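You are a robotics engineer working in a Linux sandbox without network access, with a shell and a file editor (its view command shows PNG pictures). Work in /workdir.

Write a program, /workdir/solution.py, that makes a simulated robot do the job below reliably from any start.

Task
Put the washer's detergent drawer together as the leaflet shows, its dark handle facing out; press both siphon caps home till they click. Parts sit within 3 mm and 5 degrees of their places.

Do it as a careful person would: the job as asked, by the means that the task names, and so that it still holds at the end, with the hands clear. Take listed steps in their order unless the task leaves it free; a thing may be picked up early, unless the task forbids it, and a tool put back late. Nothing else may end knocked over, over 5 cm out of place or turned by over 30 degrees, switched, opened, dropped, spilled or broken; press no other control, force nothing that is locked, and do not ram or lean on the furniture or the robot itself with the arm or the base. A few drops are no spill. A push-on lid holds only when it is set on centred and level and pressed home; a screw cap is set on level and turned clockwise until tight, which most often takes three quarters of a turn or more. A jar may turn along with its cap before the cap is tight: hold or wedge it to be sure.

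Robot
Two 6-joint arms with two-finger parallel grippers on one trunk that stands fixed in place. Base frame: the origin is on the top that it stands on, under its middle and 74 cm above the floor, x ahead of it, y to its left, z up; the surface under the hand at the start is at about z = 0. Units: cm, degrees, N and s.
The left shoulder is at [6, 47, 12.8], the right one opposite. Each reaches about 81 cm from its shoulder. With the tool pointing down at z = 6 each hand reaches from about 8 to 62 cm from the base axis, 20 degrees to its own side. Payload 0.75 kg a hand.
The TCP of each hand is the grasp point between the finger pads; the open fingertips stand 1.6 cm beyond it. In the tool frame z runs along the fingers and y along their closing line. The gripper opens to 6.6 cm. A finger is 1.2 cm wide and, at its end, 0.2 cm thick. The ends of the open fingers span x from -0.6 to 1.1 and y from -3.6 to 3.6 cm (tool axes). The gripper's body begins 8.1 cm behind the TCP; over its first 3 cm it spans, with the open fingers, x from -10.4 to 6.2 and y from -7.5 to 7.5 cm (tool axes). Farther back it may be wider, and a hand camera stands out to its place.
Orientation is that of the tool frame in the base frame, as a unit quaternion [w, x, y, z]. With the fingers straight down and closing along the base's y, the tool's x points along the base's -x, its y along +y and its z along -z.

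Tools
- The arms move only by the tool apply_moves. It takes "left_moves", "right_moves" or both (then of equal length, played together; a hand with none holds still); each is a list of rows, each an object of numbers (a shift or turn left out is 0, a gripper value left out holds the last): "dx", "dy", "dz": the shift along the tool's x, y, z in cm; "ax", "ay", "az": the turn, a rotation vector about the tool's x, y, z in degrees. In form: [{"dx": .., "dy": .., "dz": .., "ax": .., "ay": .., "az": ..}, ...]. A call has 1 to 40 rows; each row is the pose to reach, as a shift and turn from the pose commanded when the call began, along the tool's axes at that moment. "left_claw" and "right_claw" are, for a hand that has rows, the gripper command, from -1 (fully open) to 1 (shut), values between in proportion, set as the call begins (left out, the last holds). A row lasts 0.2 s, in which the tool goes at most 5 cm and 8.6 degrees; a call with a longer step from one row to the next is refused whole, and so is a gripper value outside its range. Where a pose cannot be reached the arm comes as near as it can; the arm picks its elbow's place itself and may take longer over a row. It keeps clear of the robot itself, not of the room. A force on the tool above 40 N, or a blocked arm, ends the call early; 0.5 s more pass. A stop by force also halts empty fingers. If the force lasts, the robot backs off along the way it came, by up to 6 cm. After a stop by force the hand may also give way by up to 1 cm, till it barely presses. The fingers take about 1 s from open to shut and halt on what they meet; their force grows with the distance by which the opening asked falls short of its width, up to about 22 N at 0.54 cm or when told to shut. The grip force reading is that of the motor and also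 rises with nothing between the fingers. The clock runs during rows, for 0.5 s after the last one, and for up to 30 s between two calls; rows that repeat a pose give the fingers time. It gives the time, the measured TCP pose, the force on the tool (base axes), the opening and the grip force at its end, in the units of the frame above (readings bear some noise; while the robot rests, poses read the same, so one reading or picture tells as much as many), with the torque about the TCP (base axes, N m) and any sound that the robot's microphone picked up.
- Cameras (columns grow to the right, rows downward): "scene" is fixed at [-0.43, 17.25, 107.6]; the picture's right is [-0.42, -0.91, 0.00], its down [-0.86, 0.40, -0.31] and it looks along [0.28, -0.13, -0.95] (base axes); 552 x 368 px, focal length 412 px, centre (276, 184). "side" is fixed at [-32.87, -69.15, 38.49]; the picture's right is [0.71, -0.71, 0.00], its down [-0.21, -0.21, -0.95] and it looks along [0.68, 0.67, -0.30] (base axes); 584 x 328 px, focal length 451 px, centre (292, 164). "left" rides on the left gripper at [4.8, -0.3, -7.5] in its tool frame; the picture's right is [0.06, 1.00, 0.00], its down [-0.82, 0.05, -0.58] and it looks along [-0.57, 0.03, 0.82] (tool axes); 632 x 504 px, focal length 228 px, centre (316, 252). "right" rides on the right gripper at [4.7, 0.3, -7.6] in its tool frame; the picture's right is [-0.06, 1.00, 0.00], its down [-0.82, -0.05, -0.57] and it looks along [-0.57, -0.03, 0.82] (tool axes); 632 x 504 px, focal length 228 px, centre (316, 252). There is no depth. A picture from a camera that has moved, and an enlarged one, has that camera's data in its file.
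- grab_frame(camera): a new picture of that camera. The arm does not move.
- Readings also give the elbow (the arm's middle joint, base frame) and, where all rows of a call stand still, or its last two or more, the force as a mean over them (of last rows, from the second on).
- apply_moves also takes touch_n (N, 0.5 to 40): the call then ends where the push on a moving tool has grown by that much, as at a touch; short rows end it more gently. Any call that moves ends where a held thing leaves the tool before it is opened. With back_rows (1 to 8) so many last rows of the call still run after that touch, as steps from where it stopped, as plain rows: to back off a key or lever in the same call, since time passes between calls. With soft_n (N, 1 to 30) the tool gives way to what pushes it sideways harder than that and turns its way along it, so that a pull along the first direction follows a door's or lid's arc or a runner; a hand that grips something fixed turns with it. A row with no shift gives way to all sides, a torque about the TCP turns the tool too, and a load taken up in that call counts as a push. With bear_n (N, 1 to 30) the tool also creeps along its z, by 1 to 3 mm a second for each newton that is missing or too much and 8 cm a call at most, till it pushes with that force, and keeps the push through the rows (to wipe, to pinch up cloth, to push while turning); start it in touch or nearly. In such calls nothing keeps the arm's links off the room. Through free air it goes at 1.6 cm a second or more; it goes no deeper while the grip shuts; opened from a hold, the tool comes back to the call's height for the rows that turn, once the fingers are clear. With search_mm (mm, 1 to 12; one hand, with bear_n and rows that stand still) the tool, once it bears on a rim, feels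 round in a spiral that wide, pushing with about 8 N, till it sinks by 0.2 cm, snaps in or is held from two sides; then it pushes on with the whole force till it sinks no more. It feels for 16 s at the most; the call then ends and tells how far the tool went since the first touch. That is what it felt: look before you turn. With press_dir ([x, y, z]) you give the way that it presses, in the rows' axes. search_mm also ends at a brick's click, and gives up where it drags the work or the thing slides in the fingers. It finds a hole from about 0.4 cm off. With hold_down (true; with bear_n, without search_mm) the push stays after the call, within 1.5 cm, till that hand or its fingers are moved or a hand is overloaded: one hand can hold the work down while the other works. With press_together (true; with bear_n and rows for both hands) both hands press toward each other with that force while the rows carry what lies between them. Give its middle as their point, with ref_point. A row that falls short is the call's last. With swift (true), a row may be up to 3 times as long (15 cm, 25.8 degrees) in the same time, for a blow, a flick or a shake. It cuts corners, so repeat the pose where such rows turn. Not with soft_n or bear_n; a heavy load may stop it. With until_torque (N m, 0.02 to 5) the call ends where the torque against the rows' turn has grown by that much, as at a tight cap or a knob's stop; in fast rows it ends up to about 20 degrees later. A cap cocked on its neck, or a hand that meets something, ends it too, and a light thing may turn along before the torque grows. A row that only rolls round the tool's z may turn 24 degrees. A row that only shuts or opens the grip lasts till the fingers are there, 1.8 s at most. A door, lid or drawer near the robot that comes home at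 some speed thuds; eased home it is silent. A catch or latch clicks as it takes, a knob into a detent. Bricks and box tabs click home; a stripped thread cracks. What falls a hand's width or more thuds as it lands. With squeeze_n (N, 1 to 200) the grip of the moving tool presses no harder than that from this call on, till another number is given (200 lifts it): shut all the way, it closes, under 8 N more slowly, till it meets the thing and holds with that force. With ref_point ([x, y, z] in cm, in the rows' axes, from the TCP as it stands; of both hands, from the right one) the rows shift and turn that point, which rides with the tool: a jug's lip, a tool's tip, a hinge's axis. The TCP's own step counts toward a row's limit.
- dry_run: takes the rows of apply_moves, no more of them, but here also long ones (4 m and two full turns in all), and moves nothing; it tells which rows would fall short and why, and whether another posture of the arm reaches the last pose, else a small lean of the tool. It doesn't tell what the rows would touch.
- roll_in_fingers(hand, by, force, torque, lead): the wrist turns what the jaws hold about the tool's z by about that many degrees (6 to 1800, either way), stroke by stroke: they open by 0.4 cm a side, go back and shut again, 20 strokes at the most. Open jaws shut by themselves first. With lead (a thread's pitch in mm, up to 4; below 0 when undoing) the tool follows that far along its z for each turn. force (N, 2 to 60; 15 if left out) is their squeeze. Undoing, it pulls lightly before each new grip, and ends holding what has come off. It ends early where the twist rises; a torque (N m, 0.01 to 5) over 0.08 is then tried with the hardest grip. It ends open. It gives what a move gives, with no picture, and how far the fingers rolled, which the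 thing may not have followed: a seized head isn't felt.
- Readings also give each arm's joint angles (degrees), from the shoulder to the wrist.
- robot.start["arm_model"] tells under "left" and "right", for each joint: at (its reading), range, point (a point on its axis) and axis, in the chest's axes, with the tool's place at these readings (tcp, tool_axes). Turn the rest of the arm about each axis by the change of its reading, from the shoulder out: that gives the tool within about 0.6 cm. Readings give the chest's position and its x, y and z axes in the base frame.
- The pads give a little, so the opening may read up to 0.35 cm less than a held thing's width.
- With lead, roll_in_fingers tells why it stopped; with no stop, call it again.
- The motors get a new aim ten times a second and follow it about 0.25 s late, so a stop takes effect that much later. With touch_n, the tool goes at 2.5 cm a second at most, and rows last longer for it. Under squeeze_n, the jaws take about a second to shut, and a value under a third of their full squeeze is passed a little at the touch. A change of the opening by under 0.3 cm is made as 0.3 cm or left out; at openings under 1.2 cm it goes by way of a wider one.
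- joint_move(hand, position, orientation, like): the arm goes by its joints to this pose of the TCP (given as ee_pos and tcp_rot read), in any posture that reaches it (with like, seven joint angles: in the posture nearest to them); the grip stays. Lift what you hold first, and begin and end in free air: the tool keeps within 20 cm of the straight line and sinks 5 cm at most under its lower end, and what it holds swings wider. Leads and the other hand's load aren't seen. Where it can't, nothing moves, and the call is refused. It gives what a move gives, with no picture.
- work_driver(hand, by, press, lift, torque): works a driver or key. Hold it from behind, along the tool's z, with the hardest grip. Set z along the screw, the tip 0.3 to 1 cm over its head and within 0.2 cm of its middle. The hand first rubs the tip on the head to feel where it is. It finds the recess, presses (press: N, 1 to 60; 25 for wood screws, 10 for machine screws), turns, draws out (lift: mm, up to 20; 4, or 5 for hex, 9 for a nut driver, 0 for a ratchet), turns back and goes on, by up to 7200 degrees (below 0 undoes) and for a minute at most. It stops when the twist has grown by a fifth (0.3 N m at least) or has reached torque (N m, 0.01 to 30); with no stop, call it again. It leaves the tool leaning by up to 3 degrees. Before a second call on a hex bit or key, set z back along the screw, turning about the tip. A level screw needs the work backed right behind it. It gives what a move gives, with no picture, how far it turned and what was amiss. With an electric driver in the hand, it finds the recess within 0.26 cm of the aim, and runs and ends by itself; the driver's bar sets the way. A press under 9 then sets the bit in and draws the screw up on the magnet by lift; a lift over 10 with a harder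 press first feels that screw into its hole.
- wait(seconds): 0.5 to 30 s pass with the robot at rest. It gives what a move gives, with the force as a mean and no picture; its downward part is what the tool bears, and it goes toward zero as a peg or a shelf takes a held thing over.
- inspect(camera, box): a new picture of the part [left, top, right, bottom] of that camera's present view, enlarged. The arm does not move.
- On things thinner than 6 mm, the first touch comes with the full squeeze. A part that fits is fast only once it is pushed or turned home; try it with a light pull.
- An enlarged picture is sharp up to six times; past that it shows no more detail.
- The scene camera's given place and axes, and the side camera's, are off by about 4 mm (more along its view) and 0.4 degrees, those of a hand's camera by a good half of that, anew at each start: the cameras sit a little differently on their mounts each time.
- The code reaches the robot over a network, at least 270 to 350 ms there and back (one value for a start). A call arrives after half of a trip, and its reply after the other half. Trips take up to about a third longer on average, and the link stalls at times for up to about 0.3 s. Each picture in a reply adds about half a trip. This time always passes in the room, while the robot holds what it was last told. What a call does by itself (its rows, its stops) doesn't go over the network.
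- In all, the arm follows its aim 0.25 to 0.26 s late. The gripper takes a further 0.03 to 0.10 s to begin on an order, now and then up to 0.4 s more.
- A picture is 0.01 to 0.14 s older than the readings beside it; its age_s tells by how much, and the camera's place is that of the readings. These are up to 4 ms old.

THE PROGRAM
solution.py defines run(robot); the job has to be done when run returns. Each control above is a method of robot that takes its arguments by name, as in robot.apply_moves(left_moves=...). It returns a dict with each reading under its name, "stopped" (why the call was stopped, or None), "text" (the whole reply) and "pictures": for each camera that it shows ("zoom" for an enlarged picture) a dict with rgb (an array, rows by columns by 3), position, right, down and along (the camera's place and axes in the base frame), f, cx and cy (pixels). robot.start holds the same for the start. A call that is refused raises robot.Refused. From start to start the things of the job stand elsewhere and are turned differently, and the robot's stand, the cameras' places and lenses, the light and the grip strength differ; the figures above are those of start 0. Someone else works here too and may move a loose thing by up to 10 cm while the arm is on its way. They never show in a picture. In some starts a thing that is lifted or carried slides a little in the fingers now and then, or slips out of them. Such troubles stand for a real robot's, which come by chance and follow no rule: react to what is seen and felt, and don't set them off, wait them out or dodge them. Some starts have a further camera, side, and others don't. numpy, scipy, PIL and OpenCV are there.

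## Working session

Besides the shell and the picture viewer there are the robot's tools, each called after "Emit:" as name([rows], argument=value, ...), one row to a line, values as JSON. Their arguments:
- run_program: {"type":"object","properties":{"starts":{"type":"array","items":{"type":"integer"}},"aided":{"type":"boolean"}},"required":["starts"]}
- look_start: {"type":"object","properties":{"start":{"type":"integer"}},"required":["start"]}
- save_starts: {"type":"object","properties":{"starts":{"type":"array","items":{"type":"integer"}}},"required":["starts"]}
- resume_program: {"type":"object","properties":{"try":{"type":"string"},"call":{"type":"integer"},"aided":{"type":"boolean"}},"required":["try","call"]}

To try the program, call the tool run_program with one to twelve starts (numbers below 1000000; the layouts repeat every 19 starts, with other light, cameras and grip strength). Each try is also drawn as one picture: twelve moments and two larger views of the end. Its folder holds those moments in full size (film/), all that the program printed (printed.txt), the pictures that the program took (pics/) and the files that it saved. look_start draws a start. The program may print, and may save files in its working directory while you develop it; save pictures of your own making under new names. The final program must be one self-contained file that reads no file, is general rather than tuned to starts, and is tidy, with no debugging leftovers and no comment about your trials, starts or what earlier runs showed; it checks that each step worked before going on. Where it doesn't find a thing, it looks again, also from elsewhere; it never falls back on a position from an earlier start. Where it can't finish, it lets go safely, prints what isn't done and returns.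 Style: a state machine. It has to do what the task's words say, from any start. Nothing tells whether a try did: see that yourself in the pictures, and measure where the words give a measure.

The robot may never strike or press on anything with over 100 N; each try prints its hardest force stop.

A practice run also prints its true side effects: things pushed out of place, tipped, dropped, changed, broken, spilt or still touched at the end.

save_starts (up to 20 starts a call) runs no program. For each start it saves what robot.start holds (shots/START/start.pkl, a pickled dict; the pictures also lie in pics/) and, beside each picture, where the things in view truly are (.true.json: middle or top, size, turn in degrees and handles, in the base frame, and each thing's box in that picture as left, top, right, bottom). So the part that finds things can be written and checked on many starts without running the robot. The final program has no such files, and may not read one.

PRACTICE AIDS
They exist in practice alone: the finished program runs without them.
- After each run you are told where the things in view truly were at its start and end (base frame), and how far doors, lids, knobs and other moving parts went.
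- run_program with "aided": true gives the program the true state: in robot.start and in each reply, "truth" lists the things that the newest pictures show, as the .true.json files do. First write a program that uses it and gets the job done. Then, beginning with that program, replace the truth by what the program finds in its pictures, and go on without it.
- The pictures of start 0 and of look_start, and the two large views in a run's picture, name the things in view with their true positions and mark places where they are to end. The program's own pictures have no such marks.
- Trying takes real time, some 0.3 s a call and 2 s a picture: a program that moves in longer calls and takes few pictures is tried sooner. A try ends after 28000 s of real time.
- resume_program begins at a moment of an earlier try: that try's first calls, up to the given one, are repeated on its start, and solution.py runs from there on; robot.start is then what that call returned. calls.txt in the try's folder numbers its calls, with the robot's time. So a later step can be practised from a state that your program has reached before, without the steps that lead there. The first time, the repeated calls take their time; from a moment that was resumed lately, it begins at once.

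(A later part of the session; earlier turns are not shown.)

```bash
cd /workdir; cat dev/p30*.py dev/p35*.py dev/p40*.py
```

```text
# ----------------------------------------------------------------------------
# Seeing: shapes are fitted to the edges in pictures
# ----------------------------------------------------------------------------

def ramp(x, low, high):
    return np.clip((x - low) / (high - low), 0.0, 1.0)


def likeness(rgb, colour):
    """How much each pixel looks like a paint, from 0 to 1."""
    r, g, b = np.moveaxis(np.log(rgb + 8.0), -1, 0)
    if colour == "blue":
        return ramp(b - r, 0.14, 0.36) * ramp(b - g, 0.08, 0.24)
    if colour == "green":
        return ramp(g - r, 0.08, 0.26) * ramp(g - b, 0.12, 0.36)
    if colour == "yellow":
        return ramp(g - b, 0.5, 0.9) * ramp(r - g, 0.36, 0.24) * ramp(r - g, -0.1, -0.02)
    neutral = ramp(r - b, 0.54, 0.32) * ramp(r - b, -0.5, -0.3) * ramp(g - r, 0.25, 0.12)
    if colour == "white":
        return neutral * ramp(g, math.log(50), math.log(80))
    if colour == "grey":
        return neutral * ramp(g, math.log(28), math.log(40))
    if colour == "dark":
        return ramp(rgb.max(-1), 50, 30)
    return np.ones_like(r)


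def white_balance(rgb):
    """The gains that make the brightest things in a picture neutral."""
    pixels = rgb.reshape(-1, 3).astype(np.float32)
    brightness = pixels.sum(1)
    low, high = np.percentile(brightness, (94, 98))
    white = pixels[(brightness >= low) & (brightness <= high)].mean(0)
    return np.clip(white[1] / white, 0.8, 1.25)


def told_pose(picture):
    u, _, vt = np.linalg.svd(np.array([picture[k] for k in ("right", "down", "along")]).T)
    return pose(picture["position"], u @ vt)


class View:
    """A picture; `camera` is the node of the camera that took it."""

    def __init__(self, picture, camera=None, gains=1.0):
        self.rgb = picture["rgb"].astype(np.float32) * gains
        self.f, self.centre = picture["f"], np.array([picture["cx"], picture["cy"]]) - 0.5
        self.told = told_pose(picture)
        self.camera = camera or Node(self.told)
        self.size = np.array(self.rgb.shape[1::-1])
        self.soft = cv2.GaussianBlur(self.rgb, (0, 0), 0.7)
        self.blind = np.zeros(self.rgb.shape[:2], np.float32)

    def project(self, in_camera):
        return self.f * in_camera[..., :2] / np.maximum(in_camera[..., 2:], 0.5) + self.centre

    def pixels(self, points):
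        return self.project(carry(inv(self.camera.T), points))

    def rays(self, pixels):
        flat = (np.asarray(pixels, float) - self.centre) / self.f
        return np.concatenate([flat, np.ones_like(flat[..., :1])], -1) @ self.camera.T[:3, :3].T

    def on_level(self, pixels, z):
        """Where the rays through pixels cross the height z."""
        rays, eye = self.rays(pixels), self.camera.T[:3, 3]
        return eye + rays * (z - eye[2]) / np.minimum(rays[..., 2:], -1e-3)

    def sample(self, image, pixels, outside=0):
        grid = pixels.reshape(len(pixels), -1, 2).astype(np.float32)
        values = cv2.remap(image, grid, None, cv2.INTER_LINEAR, borderValue=(outside,) * 3)
        return values.reshape(pixels.shape[:-1] + image.shape[2:])

    def cover(self, clouds):
        """A mask of the outlines around clouds of points."""
        mask = np.zeros_like(self.blind)
        for points in clouds:
            c = carry(inv(self.camera.T), points)
            if c[:, 2].min() > 1.0:
                hull = cv2.convexHull(np.clip(self.project(c), -2e4, 2e4).round().astype(np.int32))
                cv2.fillConvexPoly(mask, hull, 1.0)
        return mask


class Edges:
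    """The edges of a part that a view should show, and where it shows such edges."""

    def __init__(self, view, part, others=()):
        self.view, self.part = view, part
        to_camera = inv(view.camera.T) @ part.T
        eye = inv(to_camera)[:3, 3]
        p, tangent, out, kind, colour = part.shape.outline(eye)
        c = carry(to_camera, p)
        u = view.project(c)
        along = view.project(carry(to_camera, p + 0.01 * tangent)) - u
        stretch = np.linalg.norm(along, axis=1) / 0.01 * c[:, 2] / view.f
        n = unit(along[:, ::-1] * (1, -1))
        n *= np.sign(((view.project(carry(to_camera, p + 0.01 * out)) - u) * n).sum(1))[:, None]
        keep = (c[:, 2] > 2) & (u > 3).all(1) & (u < view.size - 4).all(1) & (stretch > 0.25)
        keep &= part.shape.hit(eye, p) > 1 - 0.12 / np.maximum(c[:, 2], 1)
        for other in others:
            if other is not part:
                to_other = inv(other.T) @ part.T
                keep &= other.shape.hit(carry(to_other, eye), carry(to_other, p)) > 1
        self.p, self.u, self.n, self.kind, self.colour = (v[keep] for v in (p, u, n, kind, colour))
        self.scale = view.f / c[keep, 2]
        beyond = view.rays(self.u + self.n * np.maximum(2.5, 0.08 * self.scale)[:, None]) @ part.T[:3, :3]
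        self.alone = np.isinf(part.shape.hit(eye, eye + beyond)) & (self.kind == 0)

    def search(self, reach, most=4):
        """Look `reach` pixels to each side of every point and keep the best few edges."""
        self.reach, reach = reach, max(reach, 4)
        if not len(self.p):
            self.found, self.weight, self.open = np.zeros((0, most)), np.zeros((0, most)), np.zeros(0, bool)
            return self
        view, pad = self.view, 3
        s = np.arange(-math.ceil(reach) - pad, math.ceil(reach) + pad + 1.0)
        line = self.u[:, None] + s[None, :, None] * self.n[:, None]
        side = self.n[:, None, ::-1] * (1, -1)
        rgb = sum(view.sample(view.soft, line + k * side) for k in (-1.5, 0, 1.5)) / 3
        hidden = view.sample(view.blind, line, outside=1) > 0.05
        hidden |= view.sample(np.zeros_like(view.blind), line, outside=1) > 0.05
        slope = np.gradient(rgb, axis=1)
        fall = -slope.mean(2)
        inner, outer = np.roll(rgb, 2, 1), np.roll(rgb, -2, 1)
        inside, outside = np.zeros((2,) + fall.shape)
        for colour in set(self.colour):
            rows = self.colour == colour
            inside[rows], outside[rows] = likeness(inner[rows], colour), likeness(outer[rows], colour)
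        strength = np.sqrt((slope ** 2).mean(2))
        white, line_mark = (self.colour == "white")[:, None], (self.colour == "line")[:, None]
        plain = white | (self.colour == "grey")[:, None]
        crease, alone = (self.kind == 1)[:, None], self.alone[:, None]
        fits = np.where(crease, fall > 0, 1.0) * inside
        fits = np.where(white & ~crease, np.maximum((fall > 0) * np.maximum(inside, 0.35), alone * (1 - outside) * inside), fits)
        fits = np.where(~plain & (alone | (self.kind == 2)[:, None]), np.clip(2 * (inside - outside), 0, 1), fits)
        fits = np.where(line_mark, (fall < 0) * likeness(outer, "white"), fits)
        left, right = np.roll(strength, 1, 1), np.roll(strength, -1, 1)
        peak = (strength >= left) & (strength > right) & ~(hidden | np.roll(hidden, 2, 1) | np.roll(hidden, -2, 1))
        contrast = strength / (rgb.mean(2) + 40)
        weight = peak * fits * ramp(contrast, 0.006, 0.05)
        weight[:, :pad] = weight[:, -pad:] = 0
        offset = s + 0.5 * (left - right) / np.minimum(left - 2 * strength + right, -1e-6)
        best = np.argsort(-weight * (1 + contrast), axis=1)[:, :most]
        self.found, self.weight = np.take_along_axis(offset, best, 1), np.take_along_axis(weight, best, 1)
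        self.open = ~hidden[:, len(s) // 2 - 2:len(s) // 2 + 3].any(1)
        return self

    def misfit(self):
        """For the present poses: pixels to each edge found, and their slopes for part and camera."""
        to_camera = inv(self.view.camera.T) @ self.part.T
        c = carry(to_camera, self.p)
        moved = ((self.view.project(c) - self.u) * self.n).sum(1)
        g = np.c_[self.n, -(self.n * c[:, :2]).sum(1) / c[:, 2]] * (self.view.f / c[:, 2:])
        h = g @ to_camera[:3, :3]
        return self.found - moved[:, None], np.c_[h, np.cross(self.p, h)], -np.c_[g, np.cross(c, g)]

    def sharpness(self):
        """The spread, in pixels, of well-fitted edges."""
        return np.hypot(0.6, 0.02 * self.scale)

    def support(self):
        """For the points that can be seen: how surely each lies on an edge, and the way that it tells a shift."""
        miss, by_part, _ = self.misfit()
        sure = (np.minimum(2 * self.weight, 1) * (np.abs(miss) < 2 * self.sharpness()[:, None])).max(1)
        return sure[self.open], (by_part[:, :3] @ self.part.T[:3, :3].T / self.scale[:, None])[self.open]


class Tie:
    """What is known beforehand of a node's pose, in the frame of `base` if there is one."""

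    def __init__(self, node, cm, degrees, T=None, base=None):
        self.node, self.base = node, base
        self.T = T if T is not None else node.T.copy() if base is None else inv(base.T) @ node.T
        self.sigma = np.r_[np.broadcast_to(cm, 3), np.radians(np.broadcast_to(degrees, 3))]


def relax(edges, ties, nodes, narrowing, rounds=3):
    """Move the nodes so that the edges fit; returns the covariance of their poses."""
    slot = {id(node): slice(6 * i, 6 * i + 6) for i, node in enumerate(nodes)}

    def add(blocks, wanted, weight):
        J = np.zeros((len(wanted), len(b)))
        for node, part in blocks:
            if id(node) in slot:
                J[:, slot[id(node)]] = part
        H[:] += J.T @ (J * weight[:, None])
        b[:] += J.T @ (wanted * weight)

    for _ in range(rounds):
        H, b = 1e-6 * np.eye(6 * len(nodes)), np.zeros(6 * len(nodes))
        for e in edges:
            if len(e.p):
                miss, by_part, by_camera = e.misfit()
                sigma = np.maximum(e.reach / narrowing, e.sharpness())
                share = e.weight * np.exp(-0.5 * (miss / sigma[:, None]) ** 2)
                total = share.sum(1)
                wanted = (share * miss).sum(1) / np.maximum(total, 1e-9)
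                weight = 0.25 * total / (total + 0.2) / sigma ** 2
                add([(e.part, by_part), (e.view.camera, by_camera)], wanted, weight)
        for tie in ties:
            now = tie.node.T if tie.base is None else inv(tie.base.T) @ tie.node.T
            blocks = [(tie.node, np.eye(6)), (tie.base, -adjoint(inv(now)))]
            add(blocks, -to_twist(inv(tie.T) @ now), tie.sigma ** -2.0)
        step = np.linalg.solve(H, b)
        for node in nodes:
            node.T = node.T @ from_twist(step[slot[id(node)]])
    return np.linalg.inv(H)


def fit(pairs, ties, others, reach):
    """Fit the tied nodes to (view, part) pairs, from `reach` cm off down to a fraction of a pixel."""
    nodes = [tie.node for tie in ties]
    pixels = np.array([reach * view.f / np.linalg.norm(part.middle() - view.camera.T[:3, 3]) for view, part in pairs])
    while True:
        edges = [Edges(view, part, others).search(max(size, 3)) for (view, part), size in zip(pairs, pixels)]
        for narrowing in (2, 3, 4):
            covariance = relax(edges, ties, nodes, narrowing)
        if pixels.max() <= 4:
            return edges, covariance
        pixels = pixels / 2.8
# ----------------------------------------------------------------------------
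# Finding a thing that rests on the table
# ----------------------------------------------------------------------------

TABLE = np.array([[-12.0, -60.0], [75.0, 62.0]])


@functools.lru_cache(maxsize=None)
def probes(thing):
    """For a thing at rest: points within it, and pairs of points beside it of which one always shows what is behind."""
    shape, rng = thing.body, np.random.default_rng(0)
    sizes = np.sort(shape.boxes[:, 1] - shape.boxes[:, 0])
    areas = sizes[:, 1] * sizes[:, 2]
    boxes = shape.boxes[rng.choice(len(areas), 300, p=areas / areas.sum())]
    spread = rng.uniform(0.1, 0.9, (300, 3)) if shape.rods else rng.beta(0.35, 0.35, (300, 3))
    inner = carry(thing.rest, boxes[:, 0] + (boxes[:, 1] - boxes[:, 0]) * spread)
    upright = int(np.argmax(np.abs(thing.rest[2, :3]) / np.ptp(shape.bounds, axis=0)))
    pairs = []
    for along, across in itertools.permutations([i for i in range(3) if i != upright]):
        low, high = shape.bounds[:, along]
        for t, side in itertools.product(np.linspace(0.05, 0.95, 3 + int((high - low) / 3)), (0, 1)):
            pair = shape.bounds.copy()
            pair[:, along], pair[:, across] = low + t * (high - low), shape.bounds[side, across] + (1.4 * side - 0.7)
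            pairs.append(pair)
    # Higher up, a wall may be behind the thing.
    pairs = carry(thing.rest, pairs)
    return inner[inner[:, 2] < 11][:100], pairs[pairs[:, 0, 2] < 11]


def resting(thing, place):
    """The pose of a thing at (x, y, yaw)."""
    return shift(*place[:2]) @ turn("z", place[2]) @ thing.rest


def place_of(thing, T):
    level = T @ inv(thing.rest)
    return np.r_[level[:2, 3], yaw_of(level)]


class Silhouette:
    """Rates places (x, y, yaw) of a thing by how well its paint fills its outline in a view."""

    def __init__(self, view, thing, others):
        self.view, self.thing = view, thing
        clouds = [carry(other.T, other.shape.corners) for other in others if other is not thing]
        self.unsure = np.maximum(view.blind, view.cover(clouds)) > 0
        self.paint = likeness(view.soft, thing.shape.colour).astype(np.float32)
        self.inner = np.where(self.unsure, np.float32(0.5), self.paint)
        self.outer = np.where(self.unsure, np.float32(0.25), self.paint)

    def _values(self, image, outside, places, points):
        c, s = np.cos(np.radians(places[:, 2:])), np.sin(np.radians(places[:, 2:]))
        x, y, z = points.reshape(-1, 3).T
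        moved = np.stack([places[:, :1] + c * x - s * y, places[:, 1:2] + s * x + c * y, 0 * c + z], -1)
        return self.view.sample(image, self.view.pixels(moved), outside).reshape(len(places), *points.shape[:-1])

    def rate(self, places):
        inner, pairs = probes(self.thing)
        return np.concatenate([self._values(self.inner, 0.5, some, inner).mean(1)
                               - self._values(self.outer, 0.25, some, pairs).min(2).mean(1)
                               for some in np.array_split(places, 1 + len(places) // 4000)])

    def guesses(self, count=3):
        """The poses that rate best, from different spots."""
        inner, rng = probes(self.thing)[0], np.random.default_rng(0)
        middle, radius = inner.mean(0), np.ptp(inner[:, :2], axis=0).max() / 2
        cell = float(np.clip(np.ptp(inner[:, :2], axis=0).min() / 8, 0.5, 2.0))
        seeds = self.view.on_level(np.argwhere((self.paint > 0.4) & ~self.unsure)[:, ::-1], middle[2])[:, :2]
        seeds = np.unique(np.round(seeds[((seeds > TABLE[0]) & (seeds < TABLE[1])).all(1)] / cell), axis=0) * cell
        if not len(seeds):
            return []
        step = min(15.0, math.degrees(1.5 * cell / radius))
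        places = np.concatenate([np.c_[seeds - carry(turn("z", yaw), middle)[:2], np.full(len(seeds), yaw)]
                                 for yaw in np.arange(*self.thing.yaws, step)])
        rates, found = self.rate(places), []
        for _ in range(count):
            best = places[rates.argmax()]
            rates[np.linalg.norm(places[:, :2] - best[:2], axis=1) < 3.0] = -1
            for spread in (1.0, 0.7, 0.5, 0.3, 0.15):
                near = np.r_[[best], best + spread * rng.normal(size=(200, 3)) * (cell, cell, step)]
                best = near[self.rate(near).argmax()]
            found.append((self.rate(best[None])[0], resting(self.thing, best)))
        return [T for rate, T in sorted(found, key=lambda item: -item[0]) if rate > 0.35]


def table_tie(thing, cm=2.0, degrees=15.0):
    """The tie of a thing that rests on the table: it can slide and turn, but hardly tilt."""
    upright = np.abs(thing.T[2, :3]) > 0.8
    return Tie(thing, np.where(upright, 0.03, cm), np.where(upright, degrees, 0.3))


def soundness(edges):
    """How well edges bear a fit out, from 0 to 1: on the whole, and for the shift that they tell worst.

    A few points count for little. One view need not tell the height.
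    """
    supports = [e.support() for e in edges]
    sure, ways = (np.concatenate(c) for c in zip(*supports))
    ways = ways[:, :2 if len(edges) == 1 else 3]
    seen, fitting = ways.T @ ways + 2 * np.eye(ways.shape[1]), ways.T @ (ways * sure[:, None])
    worst = np.linalg.eigvals(np.linalg.solve(seen, fitting)).real.min()
    return float(np.mean([some.sum() / (len(some) + 6) for some, _ in supports]) + worst) / 2


def best_fit(pairs, starts, make_ties, others, reach, enough=1.0):
    """Fit from each start, a list of (node, pose), till one is sound `enough`; keeps the best and rates it."""
    results = []
    for count, start in enumerate(starts):
        for node, T in start:
            node.T = T
        ties = make_ties()
        edges, covariance = fit(pairs, ties, others, reach)
        results.append((soundness(edges), covariance, [(tie.node, tie.node.T) for tie in ties]))
        if max(result[0] for result in results) > enough - 0.005 * count:
            break
    quality, covariance, poses = max(results, key=lambda result: result[0])
    for node, T in poses:
        node.T = T
    return quality, covariance


def refit(views, thing, others):
    """Fit a thing on the table, which may have slid a little, and the hands' cameras that see it."""
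    cameras = [(view.camera, view.camera.T) for view in views]
    level = turn("z", place_of(thing, thing.T)[2])
    slides = [(0, 0)] + [(far * x, far * y) for far in (0.6, 1.3, 2.2) for x, y in ((1, 0), (-1, 0), (0, 1), (0, -1))]
    starts = [cameras + [(thing, pose(carry(level, (*slide, 0))) @ thing.T)] for slide in slides]
    return best_fit([(view, thing) for view in views], starts,
                    lambda: [Tie(view.camera, 0.2, 0.25) for view in views] + [table_tie(thing, 0.5, 5)], others, 0.7, 0.8)[0]


def refit_held(views, part, tool, others):
    """Fit a part that may have slid or turned between the fingertips of a tool."""
    slips = itertools.product((0, 0.8, -0.8, 1.6, -1.6), (0, 0.7, -0.7, 1.4), (0, 8, -8, 17, -17, 28, -28, 40, -40))
    slips = sorted(slips, key=lambda slip: abs(slip[0]) + abs(slip[1]) + abs(slip[2]) / 22)[:70]
    tips = tool @ shift(z=FINGERTIP - 0.4)
    starts = [[(part, tips @ shift(x=x, z=z) @ turn("y", angle) @ inv(tips) @ part.T)] for x, z, angle in slips]
    return best_fit([(view, part) for view in views], starts, lambda: [free_tie(part)], others, 0.6, 0.75)[0]


def free_tie(part):
    return Tie(part, 0.3, (4, 4, 0.1 if part.body.rods else 4))


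def facing(view, part, others):
    """1 if the part lies the way round it is thought to, -1 if the other way, and 0 if the view does not tell."""
    for sign, T in ((1, part.T), (-1, part.T @ part.face.backward)):
        eye = view.camera.T[:3, 3]
        if unit(carry(inv(T), eye) - part.face.spots.mean(0)) @ part.face.normal < 0.35:
            continue
        levels = []
        for points in (carry(T, part.face.spots), carry(T, part.face.ground)):
            pixels = view.pixels(points)[None]
            seen = (view.sample(view.blind, pixels, outside=1)[0] < 0.05) & in_sight(eye, points, others, part)
            levels.append(np.median(view.sample(view.soft, pixels)[0].max(1)[seen]) if seen.mean() > 0.4 else np.nan)
        ratio = levels[0] / levels[1]
        return sign if ratio < 0.62 else -sign if ratio > 0.8 else 0
    return 0


def in_sight(eye, points, things, but=None):
    """Which points no thing hides from an eye."""
    seen = np.ones(len(points), bool)
    for thing in things:
        if thing is not but:
            seen &= thing.shape.hit(carry(inv(thing.T), eye), carry(inv(thing.T), points)) > 1
    return seen
# ----------------------------------------------------------------------------
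# Keeping clear: the arms are balls (x, y, z, radius), the room is boxes
# ----------------------------------------------------------------------------

# A finger's sections: z, half of the spread along x, y beyond the opening, radius.
FINGER = np.array([[1.35, 0.38, 0.08, 0.24], [0.6, 0.55, 0.28, 0.34], [-0.3, 0.75, 0.5, 0.5], [-1.6, 1.05, 0.95, 0.75],
                   [-3.2, 1.4, 1.4, 1.05], [-5.2, 2.0, 1.65, 1.25], [-7.0, 1.3, 1.65, 1.5]])
FINGER_BALLS = 4 * len(FINGER)
PALM = np.array([[x, y, -9.2, 2.4] for x in (-1.0, 1.0) for y in (-6.2, -3.1, 0, 3.1, 6.2)]
                + [[4.7, 0, -8.3, 2.0], [-8.5, -0.8, -12.2, 3.5], [-8.5, 0.8, -12.2, 3.5], [-4.5, 0, -12.5, 2.6],
                   [0, 0, -13, 3.8]])
HAND_BALLS = FINGER_BALLS + len(PALM)
WRIST = np.array([[0, 0, -16.5, 4.0], [0, 0, -20, 4.6]])
LOWER_LINK = np.array([[0, 0, z, r] for z, r in ((0, 5.5), (5, 4.5), (10, 4.2), (15, 4.0), (20, 4.6), (25, 4.6))])
UPPER_LINK = np.array([[0, 0, z, 4.8] for z in (14, 20, 26, 30)])
FURNITURE = np.array([block(-50, 150, 66, 80, -10, 150), slab(0, 0, 11, 11, 0, 4.5), block(-50, 2.5, -3, 3, 0, 120)]
                     + [slab(6, y, size, size, 0, top) for y in (-47, 47) for size, top in ((19, 2.5), (12, 8))])


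def moved_balls(T, balls):
    return np.c_[carry(T, balls[:, :3]), balls[:, 3]]


@functools.lru_cache(maxsize=64)
def tool_balls(opening):
    fingers = [[sx * x, sy * (y + opening / 2), z, r] for sy in (-1, 1) for z, x, y, r in FINGER for sx in (-1, 1)]
    return np.r_[fingers, PALM, WRIST]


def arm_balls(links, opening):
    """The fingers, the rest of the hand, the wrist and the two links, in that order."""
    base, elbow, _, tool = links
    return np.r_[moved_balls(tool, tool_balls(round(opening, 1))), moved_balls(elbow, LOWER_LINK),
                 moved_balls(base, UPPER_LINK)]


def part_balls(shape, T):
    """Points all over a shape's bounding box."""
    ticks = [np.linspace(lo, hi, 2 + int((hi - lo) / 2.5)) for lo, hi in shape.bounds.T]
    return moved_balls(T, np.array([[*p, 0.0] for p in itertools.product(*ticks)]))


def ball_gap(some, others):
    return float((cdist(some[:, :3], others[:, :3]) - some[:, 3:] - others[:, 3]).min(initial=np.inf))


class Room:
    """What an arm has to keep clear of: (pose, boxes) groups, and the balls of the other arm."""

    def __init__(self, groups, balls=np.zeros((0, 4))):
        self.groups, self.balls = list(groups), balls
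        frames = np.array([inv(T @ pose(box.mean(0)))[:3] for T, boxes in self.groups for box in boxes])
        self.axes, self.origins = frames[:, :, :3].reshape(-1, 3).T, frames[:, :, 3].reshape(-1)
        self.halves = np.array([(box[1] - box[0]) / 2 for _, boxes in self.groups for box in boxes])

    def plus(self, shape, T):
        return Room(self.groups + [(T, shape.boxes)], self.balls)

    def gap(self, balls, table=True):
        """The least distance of these balls from anything."""
        out = np.abs(balls[:, :3] @ self.axes + self.origins).reshape(len(balls), -1, 3) - self.halves
        distance = np.sqrt((np.maximum(out, 0) ** 2).sum(2)) + np.minimum(out.max(2), 0)
        least = min((distance.min(1) - balls[:, 3]).min(), ball_gap(balls, self.balls) - 1.0)
        return min(least, (balls[:, 2] - balls[:, 3]).min()) if table else least

    def clearance(self, links, opening, load=None):
        """The least gap of an arm, with the balls of its load in the tool's frame, from the room and itself."""
        balls = arm_balls(links, opening)
        if load is not None:
            balls = np.r_[moved_balls(links[3], load), balls]
        rest = len(WRIST) + len(LOWER_LINK) + len(UPPER_LINK)
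        own = ball_gap(balls[:-rest - 1], balls[len(WRIST) - rest:-len(UPPER_LINK) - 1])
        own = min(own, ball_gap(balls[:-rest], balls[-len(UPPER_LINK):]))
        return min(self.gap(balls), own + 2.0)
```

```bash
cd /workdir; cat dev/p45*.py dev/p50*.py
```

```text
# ----------------------------------------------------------------------------
# Moving an arm
# ----------------------------------------------------------------------------

class Trouble(Exception):
    """A step has not worked."""


class Link:
    """The robot and its latest readings."""

    def __init__(self, robot):
        self.robot, self.reply, self.clicks = robot, robot.start, 0

    def act(self, control, **arguments):
        try:
            self.reply = getattr(self.robot, control)(**arguments)
        except self.robot.Refused as refusal:
            raise Trouble(f"{control} was refused: {refusal}") from None
        self.clicks += any(sound in str(self.reply.get("heard")) for sound in ("snap", "click"))
        return self.reply

    def picture(self, camera, box=None):
        if box is None:
            return self.robot.grab_frame(camera=camera)["pictures"][camera]
        return self.robot.inspect(camera=camera, box=box)["pictures"]["zoom"]


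class Hand:
    """An arm with soft joints, which is steered by its joint readings.

    Friction holds each joint back, so the command has to lead it; `lead` keeps
    track of by how much, for either direction. `drift` is the calibration's
    remaining error near the present pose, as last seen by the hand's camera.
    """

    SLACK = np.array([0.2, 0.9, 0.4, 0.2, 0.22, 0.2])
    STIFFNESS = np.array([43.0, 265.0, 227.0, 10.0, 37.0, 10.0])
    TIPS = np.array([[0, 0, FINGERTIP], [3.0, 0, FINGERTIP], [-3.0, 0, FINGERTIP]])

    def __init__(self, link, side):
        self.link, self.side = link, side
        self.calibration = Calibration(side, inv(self.reading()) @ told_pose(link.reply["pictures"][side]))
        self.aim = self.target = self.joints()
        self.lead = np.array([-self.SLACK, self.SLACK])
        self.drift = np.eye(4)
        self.load, self.grip = None, None

    def reading(self):
        w, x, y, z = self.link.reply[f"{self.side}_tcp_rot"]
        return pose(self.link.reply[f"{self.side}_ee_pos"], Rotation.from_quat([x, y, z, w]).as_matrix())

    def joints(self):
        q = joints_for(self.side, self.reading())
        return np.delete(self.link.reply[f"{self.side}_joint angles"], 2) if q is None else q

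    def opening(self):
        return self.link.reply[f"{self.side}_opening"]

    def bearing(self):
        """The upward force on the tool, friction in the joints included."""
        return self.link.reply[f"{self.side}_ft_force"][2]

    def links(self, q=None):
        return [self.drift @ T for T in self.calibration.links(self.joints() if q is None else q)]

    def tool(self):
        return self.links()[3]

    def camera(self):
        return self.tool() @ self.calibration.mount()

    def balls(self):
        return arm_balls(self.links(), self.opening())

    def load_balls(self):
        return None if self.load is None else part_balls(self.load.shape, inv(self.grip))

    def track_load(self):
        if self.load is not None:
            self.load.T = self.tool() @ inv(self.grip)

    def reach(self, T):
        """The readings that put the tool at T."""
        q = self.calibration.readings_for(inv(self.drift) @ T)
        if q is None or headroom(q) < -3:
            raise Trouble(f"the {self.side} arm cannot reach its aim")
        return q

    def send(self, aims, pace=1.0, rests=0, **options):
        """Lead the joints through these commands, at a fraction of the top speed."""
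        path, last = [], self.aim
        for aim in np.minimum(np.reshape(aims, (-1, 6)), COMMAND_HIGH):
            count = math.ceil(max(1e-6, np.abs(aim - last) @ LEVERS / (6.0 * pace)))
            while True:
                leg = [last + (aim - last) * k / count for k in range(count + 1)]
                steps = [gap(a, b) for a, b in itertools.pairwise(chain(self.side, q)[3] for q in leg)]
                if (np.max(steps, 0) <= np.array([4.5, 8.0]) * pace).all():
                    break
                count += 1
            path, last = path + leg[1:], aim
        path += [last] * rests
        for first in range(0, len(path), 40):
            self._send_rows(path[first:first + 40], options)

    def _send_rows(self, path, options):
        back = inv(chain(self.side, self.aim)[3])
        twists = [to_twist(back @ chain(self.side, q)[3]) for q in path]
        rows = [dict(zip(("dx", "dy", "dz", "ax", "ay", "az"), map(float, np.r_[v[:3], np.degrees(v[3:])])))
                for v in twists]
        reply = self.link.act("apply_moves", **{f"{self.side}_moves": rows}, **options)
        self.aim = path[-1]
        self.track_load()
        amiss = reply["stopped"] or next((key for key in reply if key.startswith(f"{self.side} hand")), None)
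        if amiss:
            self.resume()
            raise Trouble(f"the {self.side} arm was stopped: {amiss}")

    def resume(self):
        """After a stop the robot holds the pose that it reads."""
        self.aim = self.joints()

    def travel(self, route):
        """Go through free air by these joint readings."""
        self.drift = np.eye(4)
        legs = itertools.pairwise([self.joints()] + route)
        aims = [to + self._lead_for(to - since) for since, to in legs]
        self.send(aims, pace=0.85 if self.load is None else 0.6, rests=1)
        self.lead += np.clip(route[-1] - self.joints(), -1.0, 1.0) * 0.7

    def _lead_for(self, way):
        return np.where(way > 0, self.lead[1], self.lead[0])

    def _line(self, start, end, stride=1.5):
        """The readings along a straight move of the tool, without its start."""
        twist = to_twist(inv(start) @ end)
        count = math.ceil(max(1e-6, np.linalg.norm(twist[:3]) / stride, np.linalg.norm(twist[3:]) / 0.1))
        return [self.reach(start @ from_twist(twist * k / count)) for k in range(1, count + 1)]

    def _follow(self, line, way, pace, learn):
        """Lead the joints through these readings, each coming from the side that `way` says."""
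        before, self.target = self.joints(), line[-1]
        self.send([q + self._lead_for(way) for q in line], pace, rests=int(learn))
        if learn:
            self._learn_lead(self.joints() - before, self.aim - self.joints())

    def _learn_lead(self, moved, ahead):
        """A joint that has moved trails its command by its lead; one that has not needs at least as much."""
        for j in range(6):
            free = abs(moved[j]) > 0.12
            side = int(moved[j] > 0 if free else ahead[j] > self.lead[:, j].mean())
            sign, error = 2 * side - 1, ahead[j] - self.lead[side, j]
            self.lead[side, j] += np.clip(0.6 * error if free else error * (sign * error > 0), -0.6, 0.6)
            width = np.clip(self.lead[1, j] - self.lead[0, j], 0.7 * self.SLACK[j], 4 * self.SLACK[j])
            self.lead[1 - side, j] = self.lead[side, j] - sign * width

    def step(self, T, learn=False, pace=0.5):
        """One straight move to T, good to a few mm."""
        line = self._line(self.tool(), T)
        self._follow(line, line[-1] - self.joints(), pace, learn)

    def approach(self, T, way=-UP):
        """Ease up to T along `way`. With every joint coming from a known side, that is good to a fraction of a mm."""
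        before, q = self.reach(pose(-0.6 * way) @ T), self.reach(T)
        run = np.copysign(np.maximum(np.abs(q - before), 0.1 + 0.12 / LEVERS), q - before)
        self._follow([q - run], -run, 0.4, True)
        self._follow([q - t * run for t in (0.8, 0.55, 0.35, 0.18, 0.07, 0)], run, 0.4, True)

    def go_on(self, T, rests=2):
        """Carry an approach on to T, with no joint turning back."""
        line, lead = self._line(self.links(self.target)[3], T, 0.3), self.aim - self.target
        self.target = line[-1]
        self.send([q + lead for q in line], rests=rests)

    def miss(self, T, points=TIPS):
        """How far points of the tool's frame are from where T would put them: sideways, and upward."""
        off = carry(self.tool(), points) - carry(T, points)
        return np.linalg.norm(off[:, :2], axis=1).max(), off[:, 2].mean()

    def settle(self, T, within, points=TIPS, way=-UP, tries=6):
        """Approach T till the points are `within` cm of their places sideways, and nearly so in height."""
        for count in range(tries):
            self.approach(T, way)
            aside, above = self.miss(T, points)
            if aside <= within * (1 + 0.15 * count) and abs(above) <= 0.2:
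                return

    def push(self, force):
        """Press with the fingertips, by bending the soft joints as that force (N) would."""
        q = self.joints()
        tip = lambda joints: carry(self.links(joints)[3], self.TIPS[0]) / 100
        torque = np.array([(tip(q + nudge) - tip(q)) @ force / math.radians(0.01) for nudge in 0.01 * np.eye(6)])
        lead = self.lead.mean(0) + (self.lead[1] - self.lead[0]) / 2 * np.clip(torque / self.STIFFNESS * 200, -1, 1)
        self.send([q + lead + np.degrees(torque / self.STIFFNESS)], pace=0.15, rests=1)

    def open(self, width):
        self.load = self.grip = None
        self.send([], rests=1, **{f"{self.side}_claw": max(-1.0, 1 - 2 * width / FULL_OPENING)})

    def shut(self):
        self.send([], rests=2, **{f"{self.side}_claw": 1.0})
# ----------------------------------------------------------------------------
# Planning: ways through free air, grips, and places to look from
# ----------------------------------------------------------------------------

MARGIN = 2.0
STAND_OFF = 6.0
PAST_FINGERS = unit((-0.2, 0, 1))
Move = collections.namedtuple("Move", "cost thing hand grip start end purpose")


def plan_route(hand, room, goal, rng, margin=MARGIN):
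    """Joint readings that lead the arm to `goal` clear of the room, or None."""
    start, opening, load = hand.joints(), hand.opening(), hand.load_balls()

    def clearance(q):
        return room.clearance(hand.calibration.links(q), opening, load)

    ends = [(q, clearance(q)) for q in (start, goal)]
    if ends[1][1] < 0:
        return None

    def is_free(q):
        need = min([margin] + [c + 0.15 * np.abs(q - end) @ LEVERS for end, c in ends])
        return clearance(q) >= need - 0.3

    def passable(route):
        points = [a + (b - a) * t for a, b in itertools.pairwise([start] + route)
                  for t in np.linspace(0, 1, 2 + int(np.abs(b - a) @ LEVERS / 2.5))]
        return all(is_free(points[i]) for i in rng.permutation(len(points)))

    if passable([goal]):
        return [goal]
    for spread in np.linspace(3, 40, 400):
        swerves = spread * (rng.normal(size=(2, 6)) * (0.4, 0.3, 0.6, 0.5, 0.5, 1.0) - (0, 0.9, 0, 0, 0, 0))
        route = [np.clip(q, JOINT_LOW + 3, JOINT_HIGH - 3) for q in np.array([start, goal]) + swerves] + [goal]
        if passable(route):
            return next(r for r in (route[1:], route[::2], route) if passable(r))
    return None


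def strain(hand, room, T, opening, least=0.1):
    """How awkward a tool pose is for a hand; infinite where it cannot be taken."""
    q = hand.calibration.readings_for(T)
    if q is None or headroom(q) < 1.5 or q[2] < JOINT_LOW[2] + 6:
        return math.inf
    if room.clearance(hand.calibration.links(q), opening) < least:
        return math.inf
    return float(ramp(headroom(q), 8, 2) + ramp(q[2], 50, 26) + ramp(q[4], 35, 14))


def stood_off(T, distance=STAND_OFF):
    return T @ shift(z=-distance)


def viewpoints(hand, room, middle, rng, fault, distances=(19, 28), leans=(0, 60), margin=MARGIN):
    """Joint readings, best first, for the hand's camera to look at a point; `fault(q, eye)` rates them."""
    lens, found = hand.calibration.mount()[:3, 3], []
    for _ in range(1500):
        attitude = tool_down(rng.uniform(0, 360), rng.uniform(*leans)) @ turn("z", rng.uniform(0, 360))
        T = pose(middle) @ attitude @ pose(-rng.uniform(*distances) * PAST_FINGERS - lens)
        cost = strain(hand, room, T, FULL_OPENING, margin)
        if cost < math.inf:
            q = hand.calibration.readings_for(T)
            found.append((cost + fault(q, carry(T, lens)) + abs(q[3]) / 150 + abs(q[5]) / 300, q))
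    return [q for cost, q in sorted(found, key=lambda item: item[0])[:8] if cost < math.inf]


def behind_balls(eye, points, balls):
    """Which points these balls hide from an eye."""
    way, to_balls = points - eye, balls[:, :3] - eye
    length = np.linalg.norm(way, axis=1)
    along = to_balls @ (way / length[:, None]).T
    nearest = np.clip(along, 0, length)
    return ((to_balls ** 2).sum(1)[:, None] - 2 * along * nearest + nearest ** 2 < (balls[:, 3:] + 0.35) ** 2).any(0)


def grip_strain(hand, room, T, opening, rise):
    """The strain of coming to a tool pose, and of rising from it with a load."""
    if T[2, 2] > -0.45 or abs(T[2, 1]) > 0.3:
        return math.inf
    cost = (angle_between(T[:3, 2], -UP) / 40) ** 2 + 12 * abs(T[2, 1])
    for weight, place, least in ((1, T, 0.1), (0.3, stood_off(T), 0.6), (0.3, shift(z=rise) @ T, 0.1)):
        cost += weight * strain(hand, room, place, opening, least)
        if cost == math.inf:
            break
    return cost


def swivelled(thing, T, angle):
    middle = carry(T, thing.shape.middle)
    return pose(middle) @ turn("z", angle) @ pose(-middle) @ T


def holds(hands, room, thing, T, among=None, swivels=(0,), rise=3.0, letting_go=False):
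    """For each (hand, grip) that suits a thing at T: the cost, and the thing's like pose for that grip."""
    swivels = [angle for angle in swivels
               if angle == 0 or room.gap(part_balls(thing.shape, swivelled(thing, T, angle)), table=False) > 0.3]
    likes = [(abs(angle) / 10, swivelled(thing, T, angle) @ twin) for angle in swivels for twin in thing.twins]
    room, found = room.plus(thing.shape, T), {}
    for hand, grip in itertools.product(hands, thing.grips) if among is None else among:
        opening = grip.loose if letting_go else grip.wide
        costs = [extra + grip_strain(hand, room, like @ grip.T, opening, rise) for extra, like in likes]
        if min(costs) < math.inf:
            found[hand, grip] = min(costs), likes[int(np.argmin(costs))][1]
    return found


def seat_holds(hands, room, part, drawer_pose, among=None):
    """The holds with which a part can be set into the drawer."""
    seat = shift(z=part.let_go) @ drawer_pose @ part.seat
    found = holds(hands, room, part, seat, among, rise=part.hurdles[0] + 1.5 - part.let_go, letting_go=True)
    return {key: (cost, shift(z=-part.let_go) @ T) for key, (cost, T) in found.items()}


def least_cost(found):
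    return min((cost for cost, _ in found.values()), default=math.inf)


def cheapest(moves):
    return min((move for move in moves if move), key=lambda move: move.cost, default=None)


def best_move(thing, picks, places, purpose):
    return cheapest(Move(picks[key][0] + places[key][0], thing, *key, picks[key][1], places[key][1], purpose)
                    for key in picks if key in places)


def plan_parking(hands, room, part, picks, seats, rng, keep_off=None):
    """A move of a part to a free spot from which it can go on into its seat, if `seats` has any."""
    moves = []
    for _ in range(2000):
        place = shift(rng.uniform(12, 52), rng.uniform(-38, 38)) @ turn("z", rng.uniform(0, 360)) @ part.rest
        balls = part_balls(part.shape, place)
        if room.gap(balls, table=False) < 3.0 or (keep_off is not None and ball_gap(balls, keep_off) < 12):
            continue
        onward = best_move(part, holds(hands, room, part, place, seats), seats, "seat")
        first = (onward or not seats) and best_move(part, picks, holds(hands, room, part, place, picks), "park")
        if first:
            way = np.linalg.norm(place[:3, 3] - part.T[:3, 3])
            moves.append(first._replace(cost=first.cost + (onward.cost if onward else 0) + 1.5 + way / 40))
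        if len(moves) == 15:
            break
    return cheapest(moves)


def plan_shove(world, parts, rng):
    """A slide of the drawer, short if it can be, after which these parts can be set in."""
    hands, drawer = world.hands, world.drawer
    room = world.room(drawer)
    picks = holds(hands, room, drawer, drawer.T, rise=0)
    usable = {part: None if part.stands else holds(hands, world.room(part), part, part.T) or None for part in parts}
    floor = min(1.0, room.gap(part_balls(drawer.shape, drawer.T), table=False))
    moves = []
    for count in range(600):
        far = 1.0 if count < 300 else 2.5
        heading, distance, angle = rng.uniform(0, 360), 4.2 * far * math.sqrt(rng.random()), rng.uniform(-26, 26) * far
        step = distance * turn("z", heading)[:3, 0]
        way = [pose(t * step) @ swivelled(drawer, drawer.T, t * angle) for t in (0.33, 0.66, 1)]
        if any(room.gap(part_balls(drawer.shape, T), table=False) < floor for T in way):
            continue
        after, cost = room.plus(drawer.shape, way[-1]), abs(angle) / 15
        for part in parts:
            if cost < math.inf:
                cost += least_cost(seat_holds(hands, after, part, way[-1], usable[part]))
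        move = cost < math.inf and best_move(drawer, picks, holds(hands, room, drawer, way[-1], picks, rise=0), "shove")
        if move:
            moves.append(move._replace(cost=0.5 * move.cost + cost))
        if len(moves) == 15 or (moves and count == 299):
            break
    return cheapest(moves)


def plan_move(world, part, rng):
    """The next move on the way to seating a part, or None if there is none."""
    hands, room = world.hands, world.room(part)
    picks = holds(hands, room, part, part.T, swivels=part.swivels)
    if not picks:
        return plan_clearing(world, part, rng)
    seats = seat_holds(hands, room, part, world.drawer.T)
    best = best_move(part, picks, seats, "seat")
    if seats and part.stands and not (best and best.cost < least_cost(seats) + 3.0):
        best = cheapest([best, plan_parking(hands, room, part, picks, seats, rng)])
    to_come = [other for other in world.parts if not other.seated]
    return best or plan_shove(world, to_come, rng) or plan_shove(world, [part], rng)


def plan_clearing(world, part, rng):
    """A move of another part that keeps the hands from getting at this one."""
    hands = world.hands
    for other in world.parts:
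        if other is not part and other.stands and not other.seated and other.T is not None:
            if holds(hands, world.room(part, other), part, part.T, swivels=part.swivels):
                room = world.room(other)
                picks = holds(hands, room, other, other.T, swivels=other.swivels)
                seats = seat_holds(hands, room, other, world.drawer.T)
                return plan_parking(hands, room, other, picks, seats, rng, part_balls(part.shape, part.T))
    return None
```

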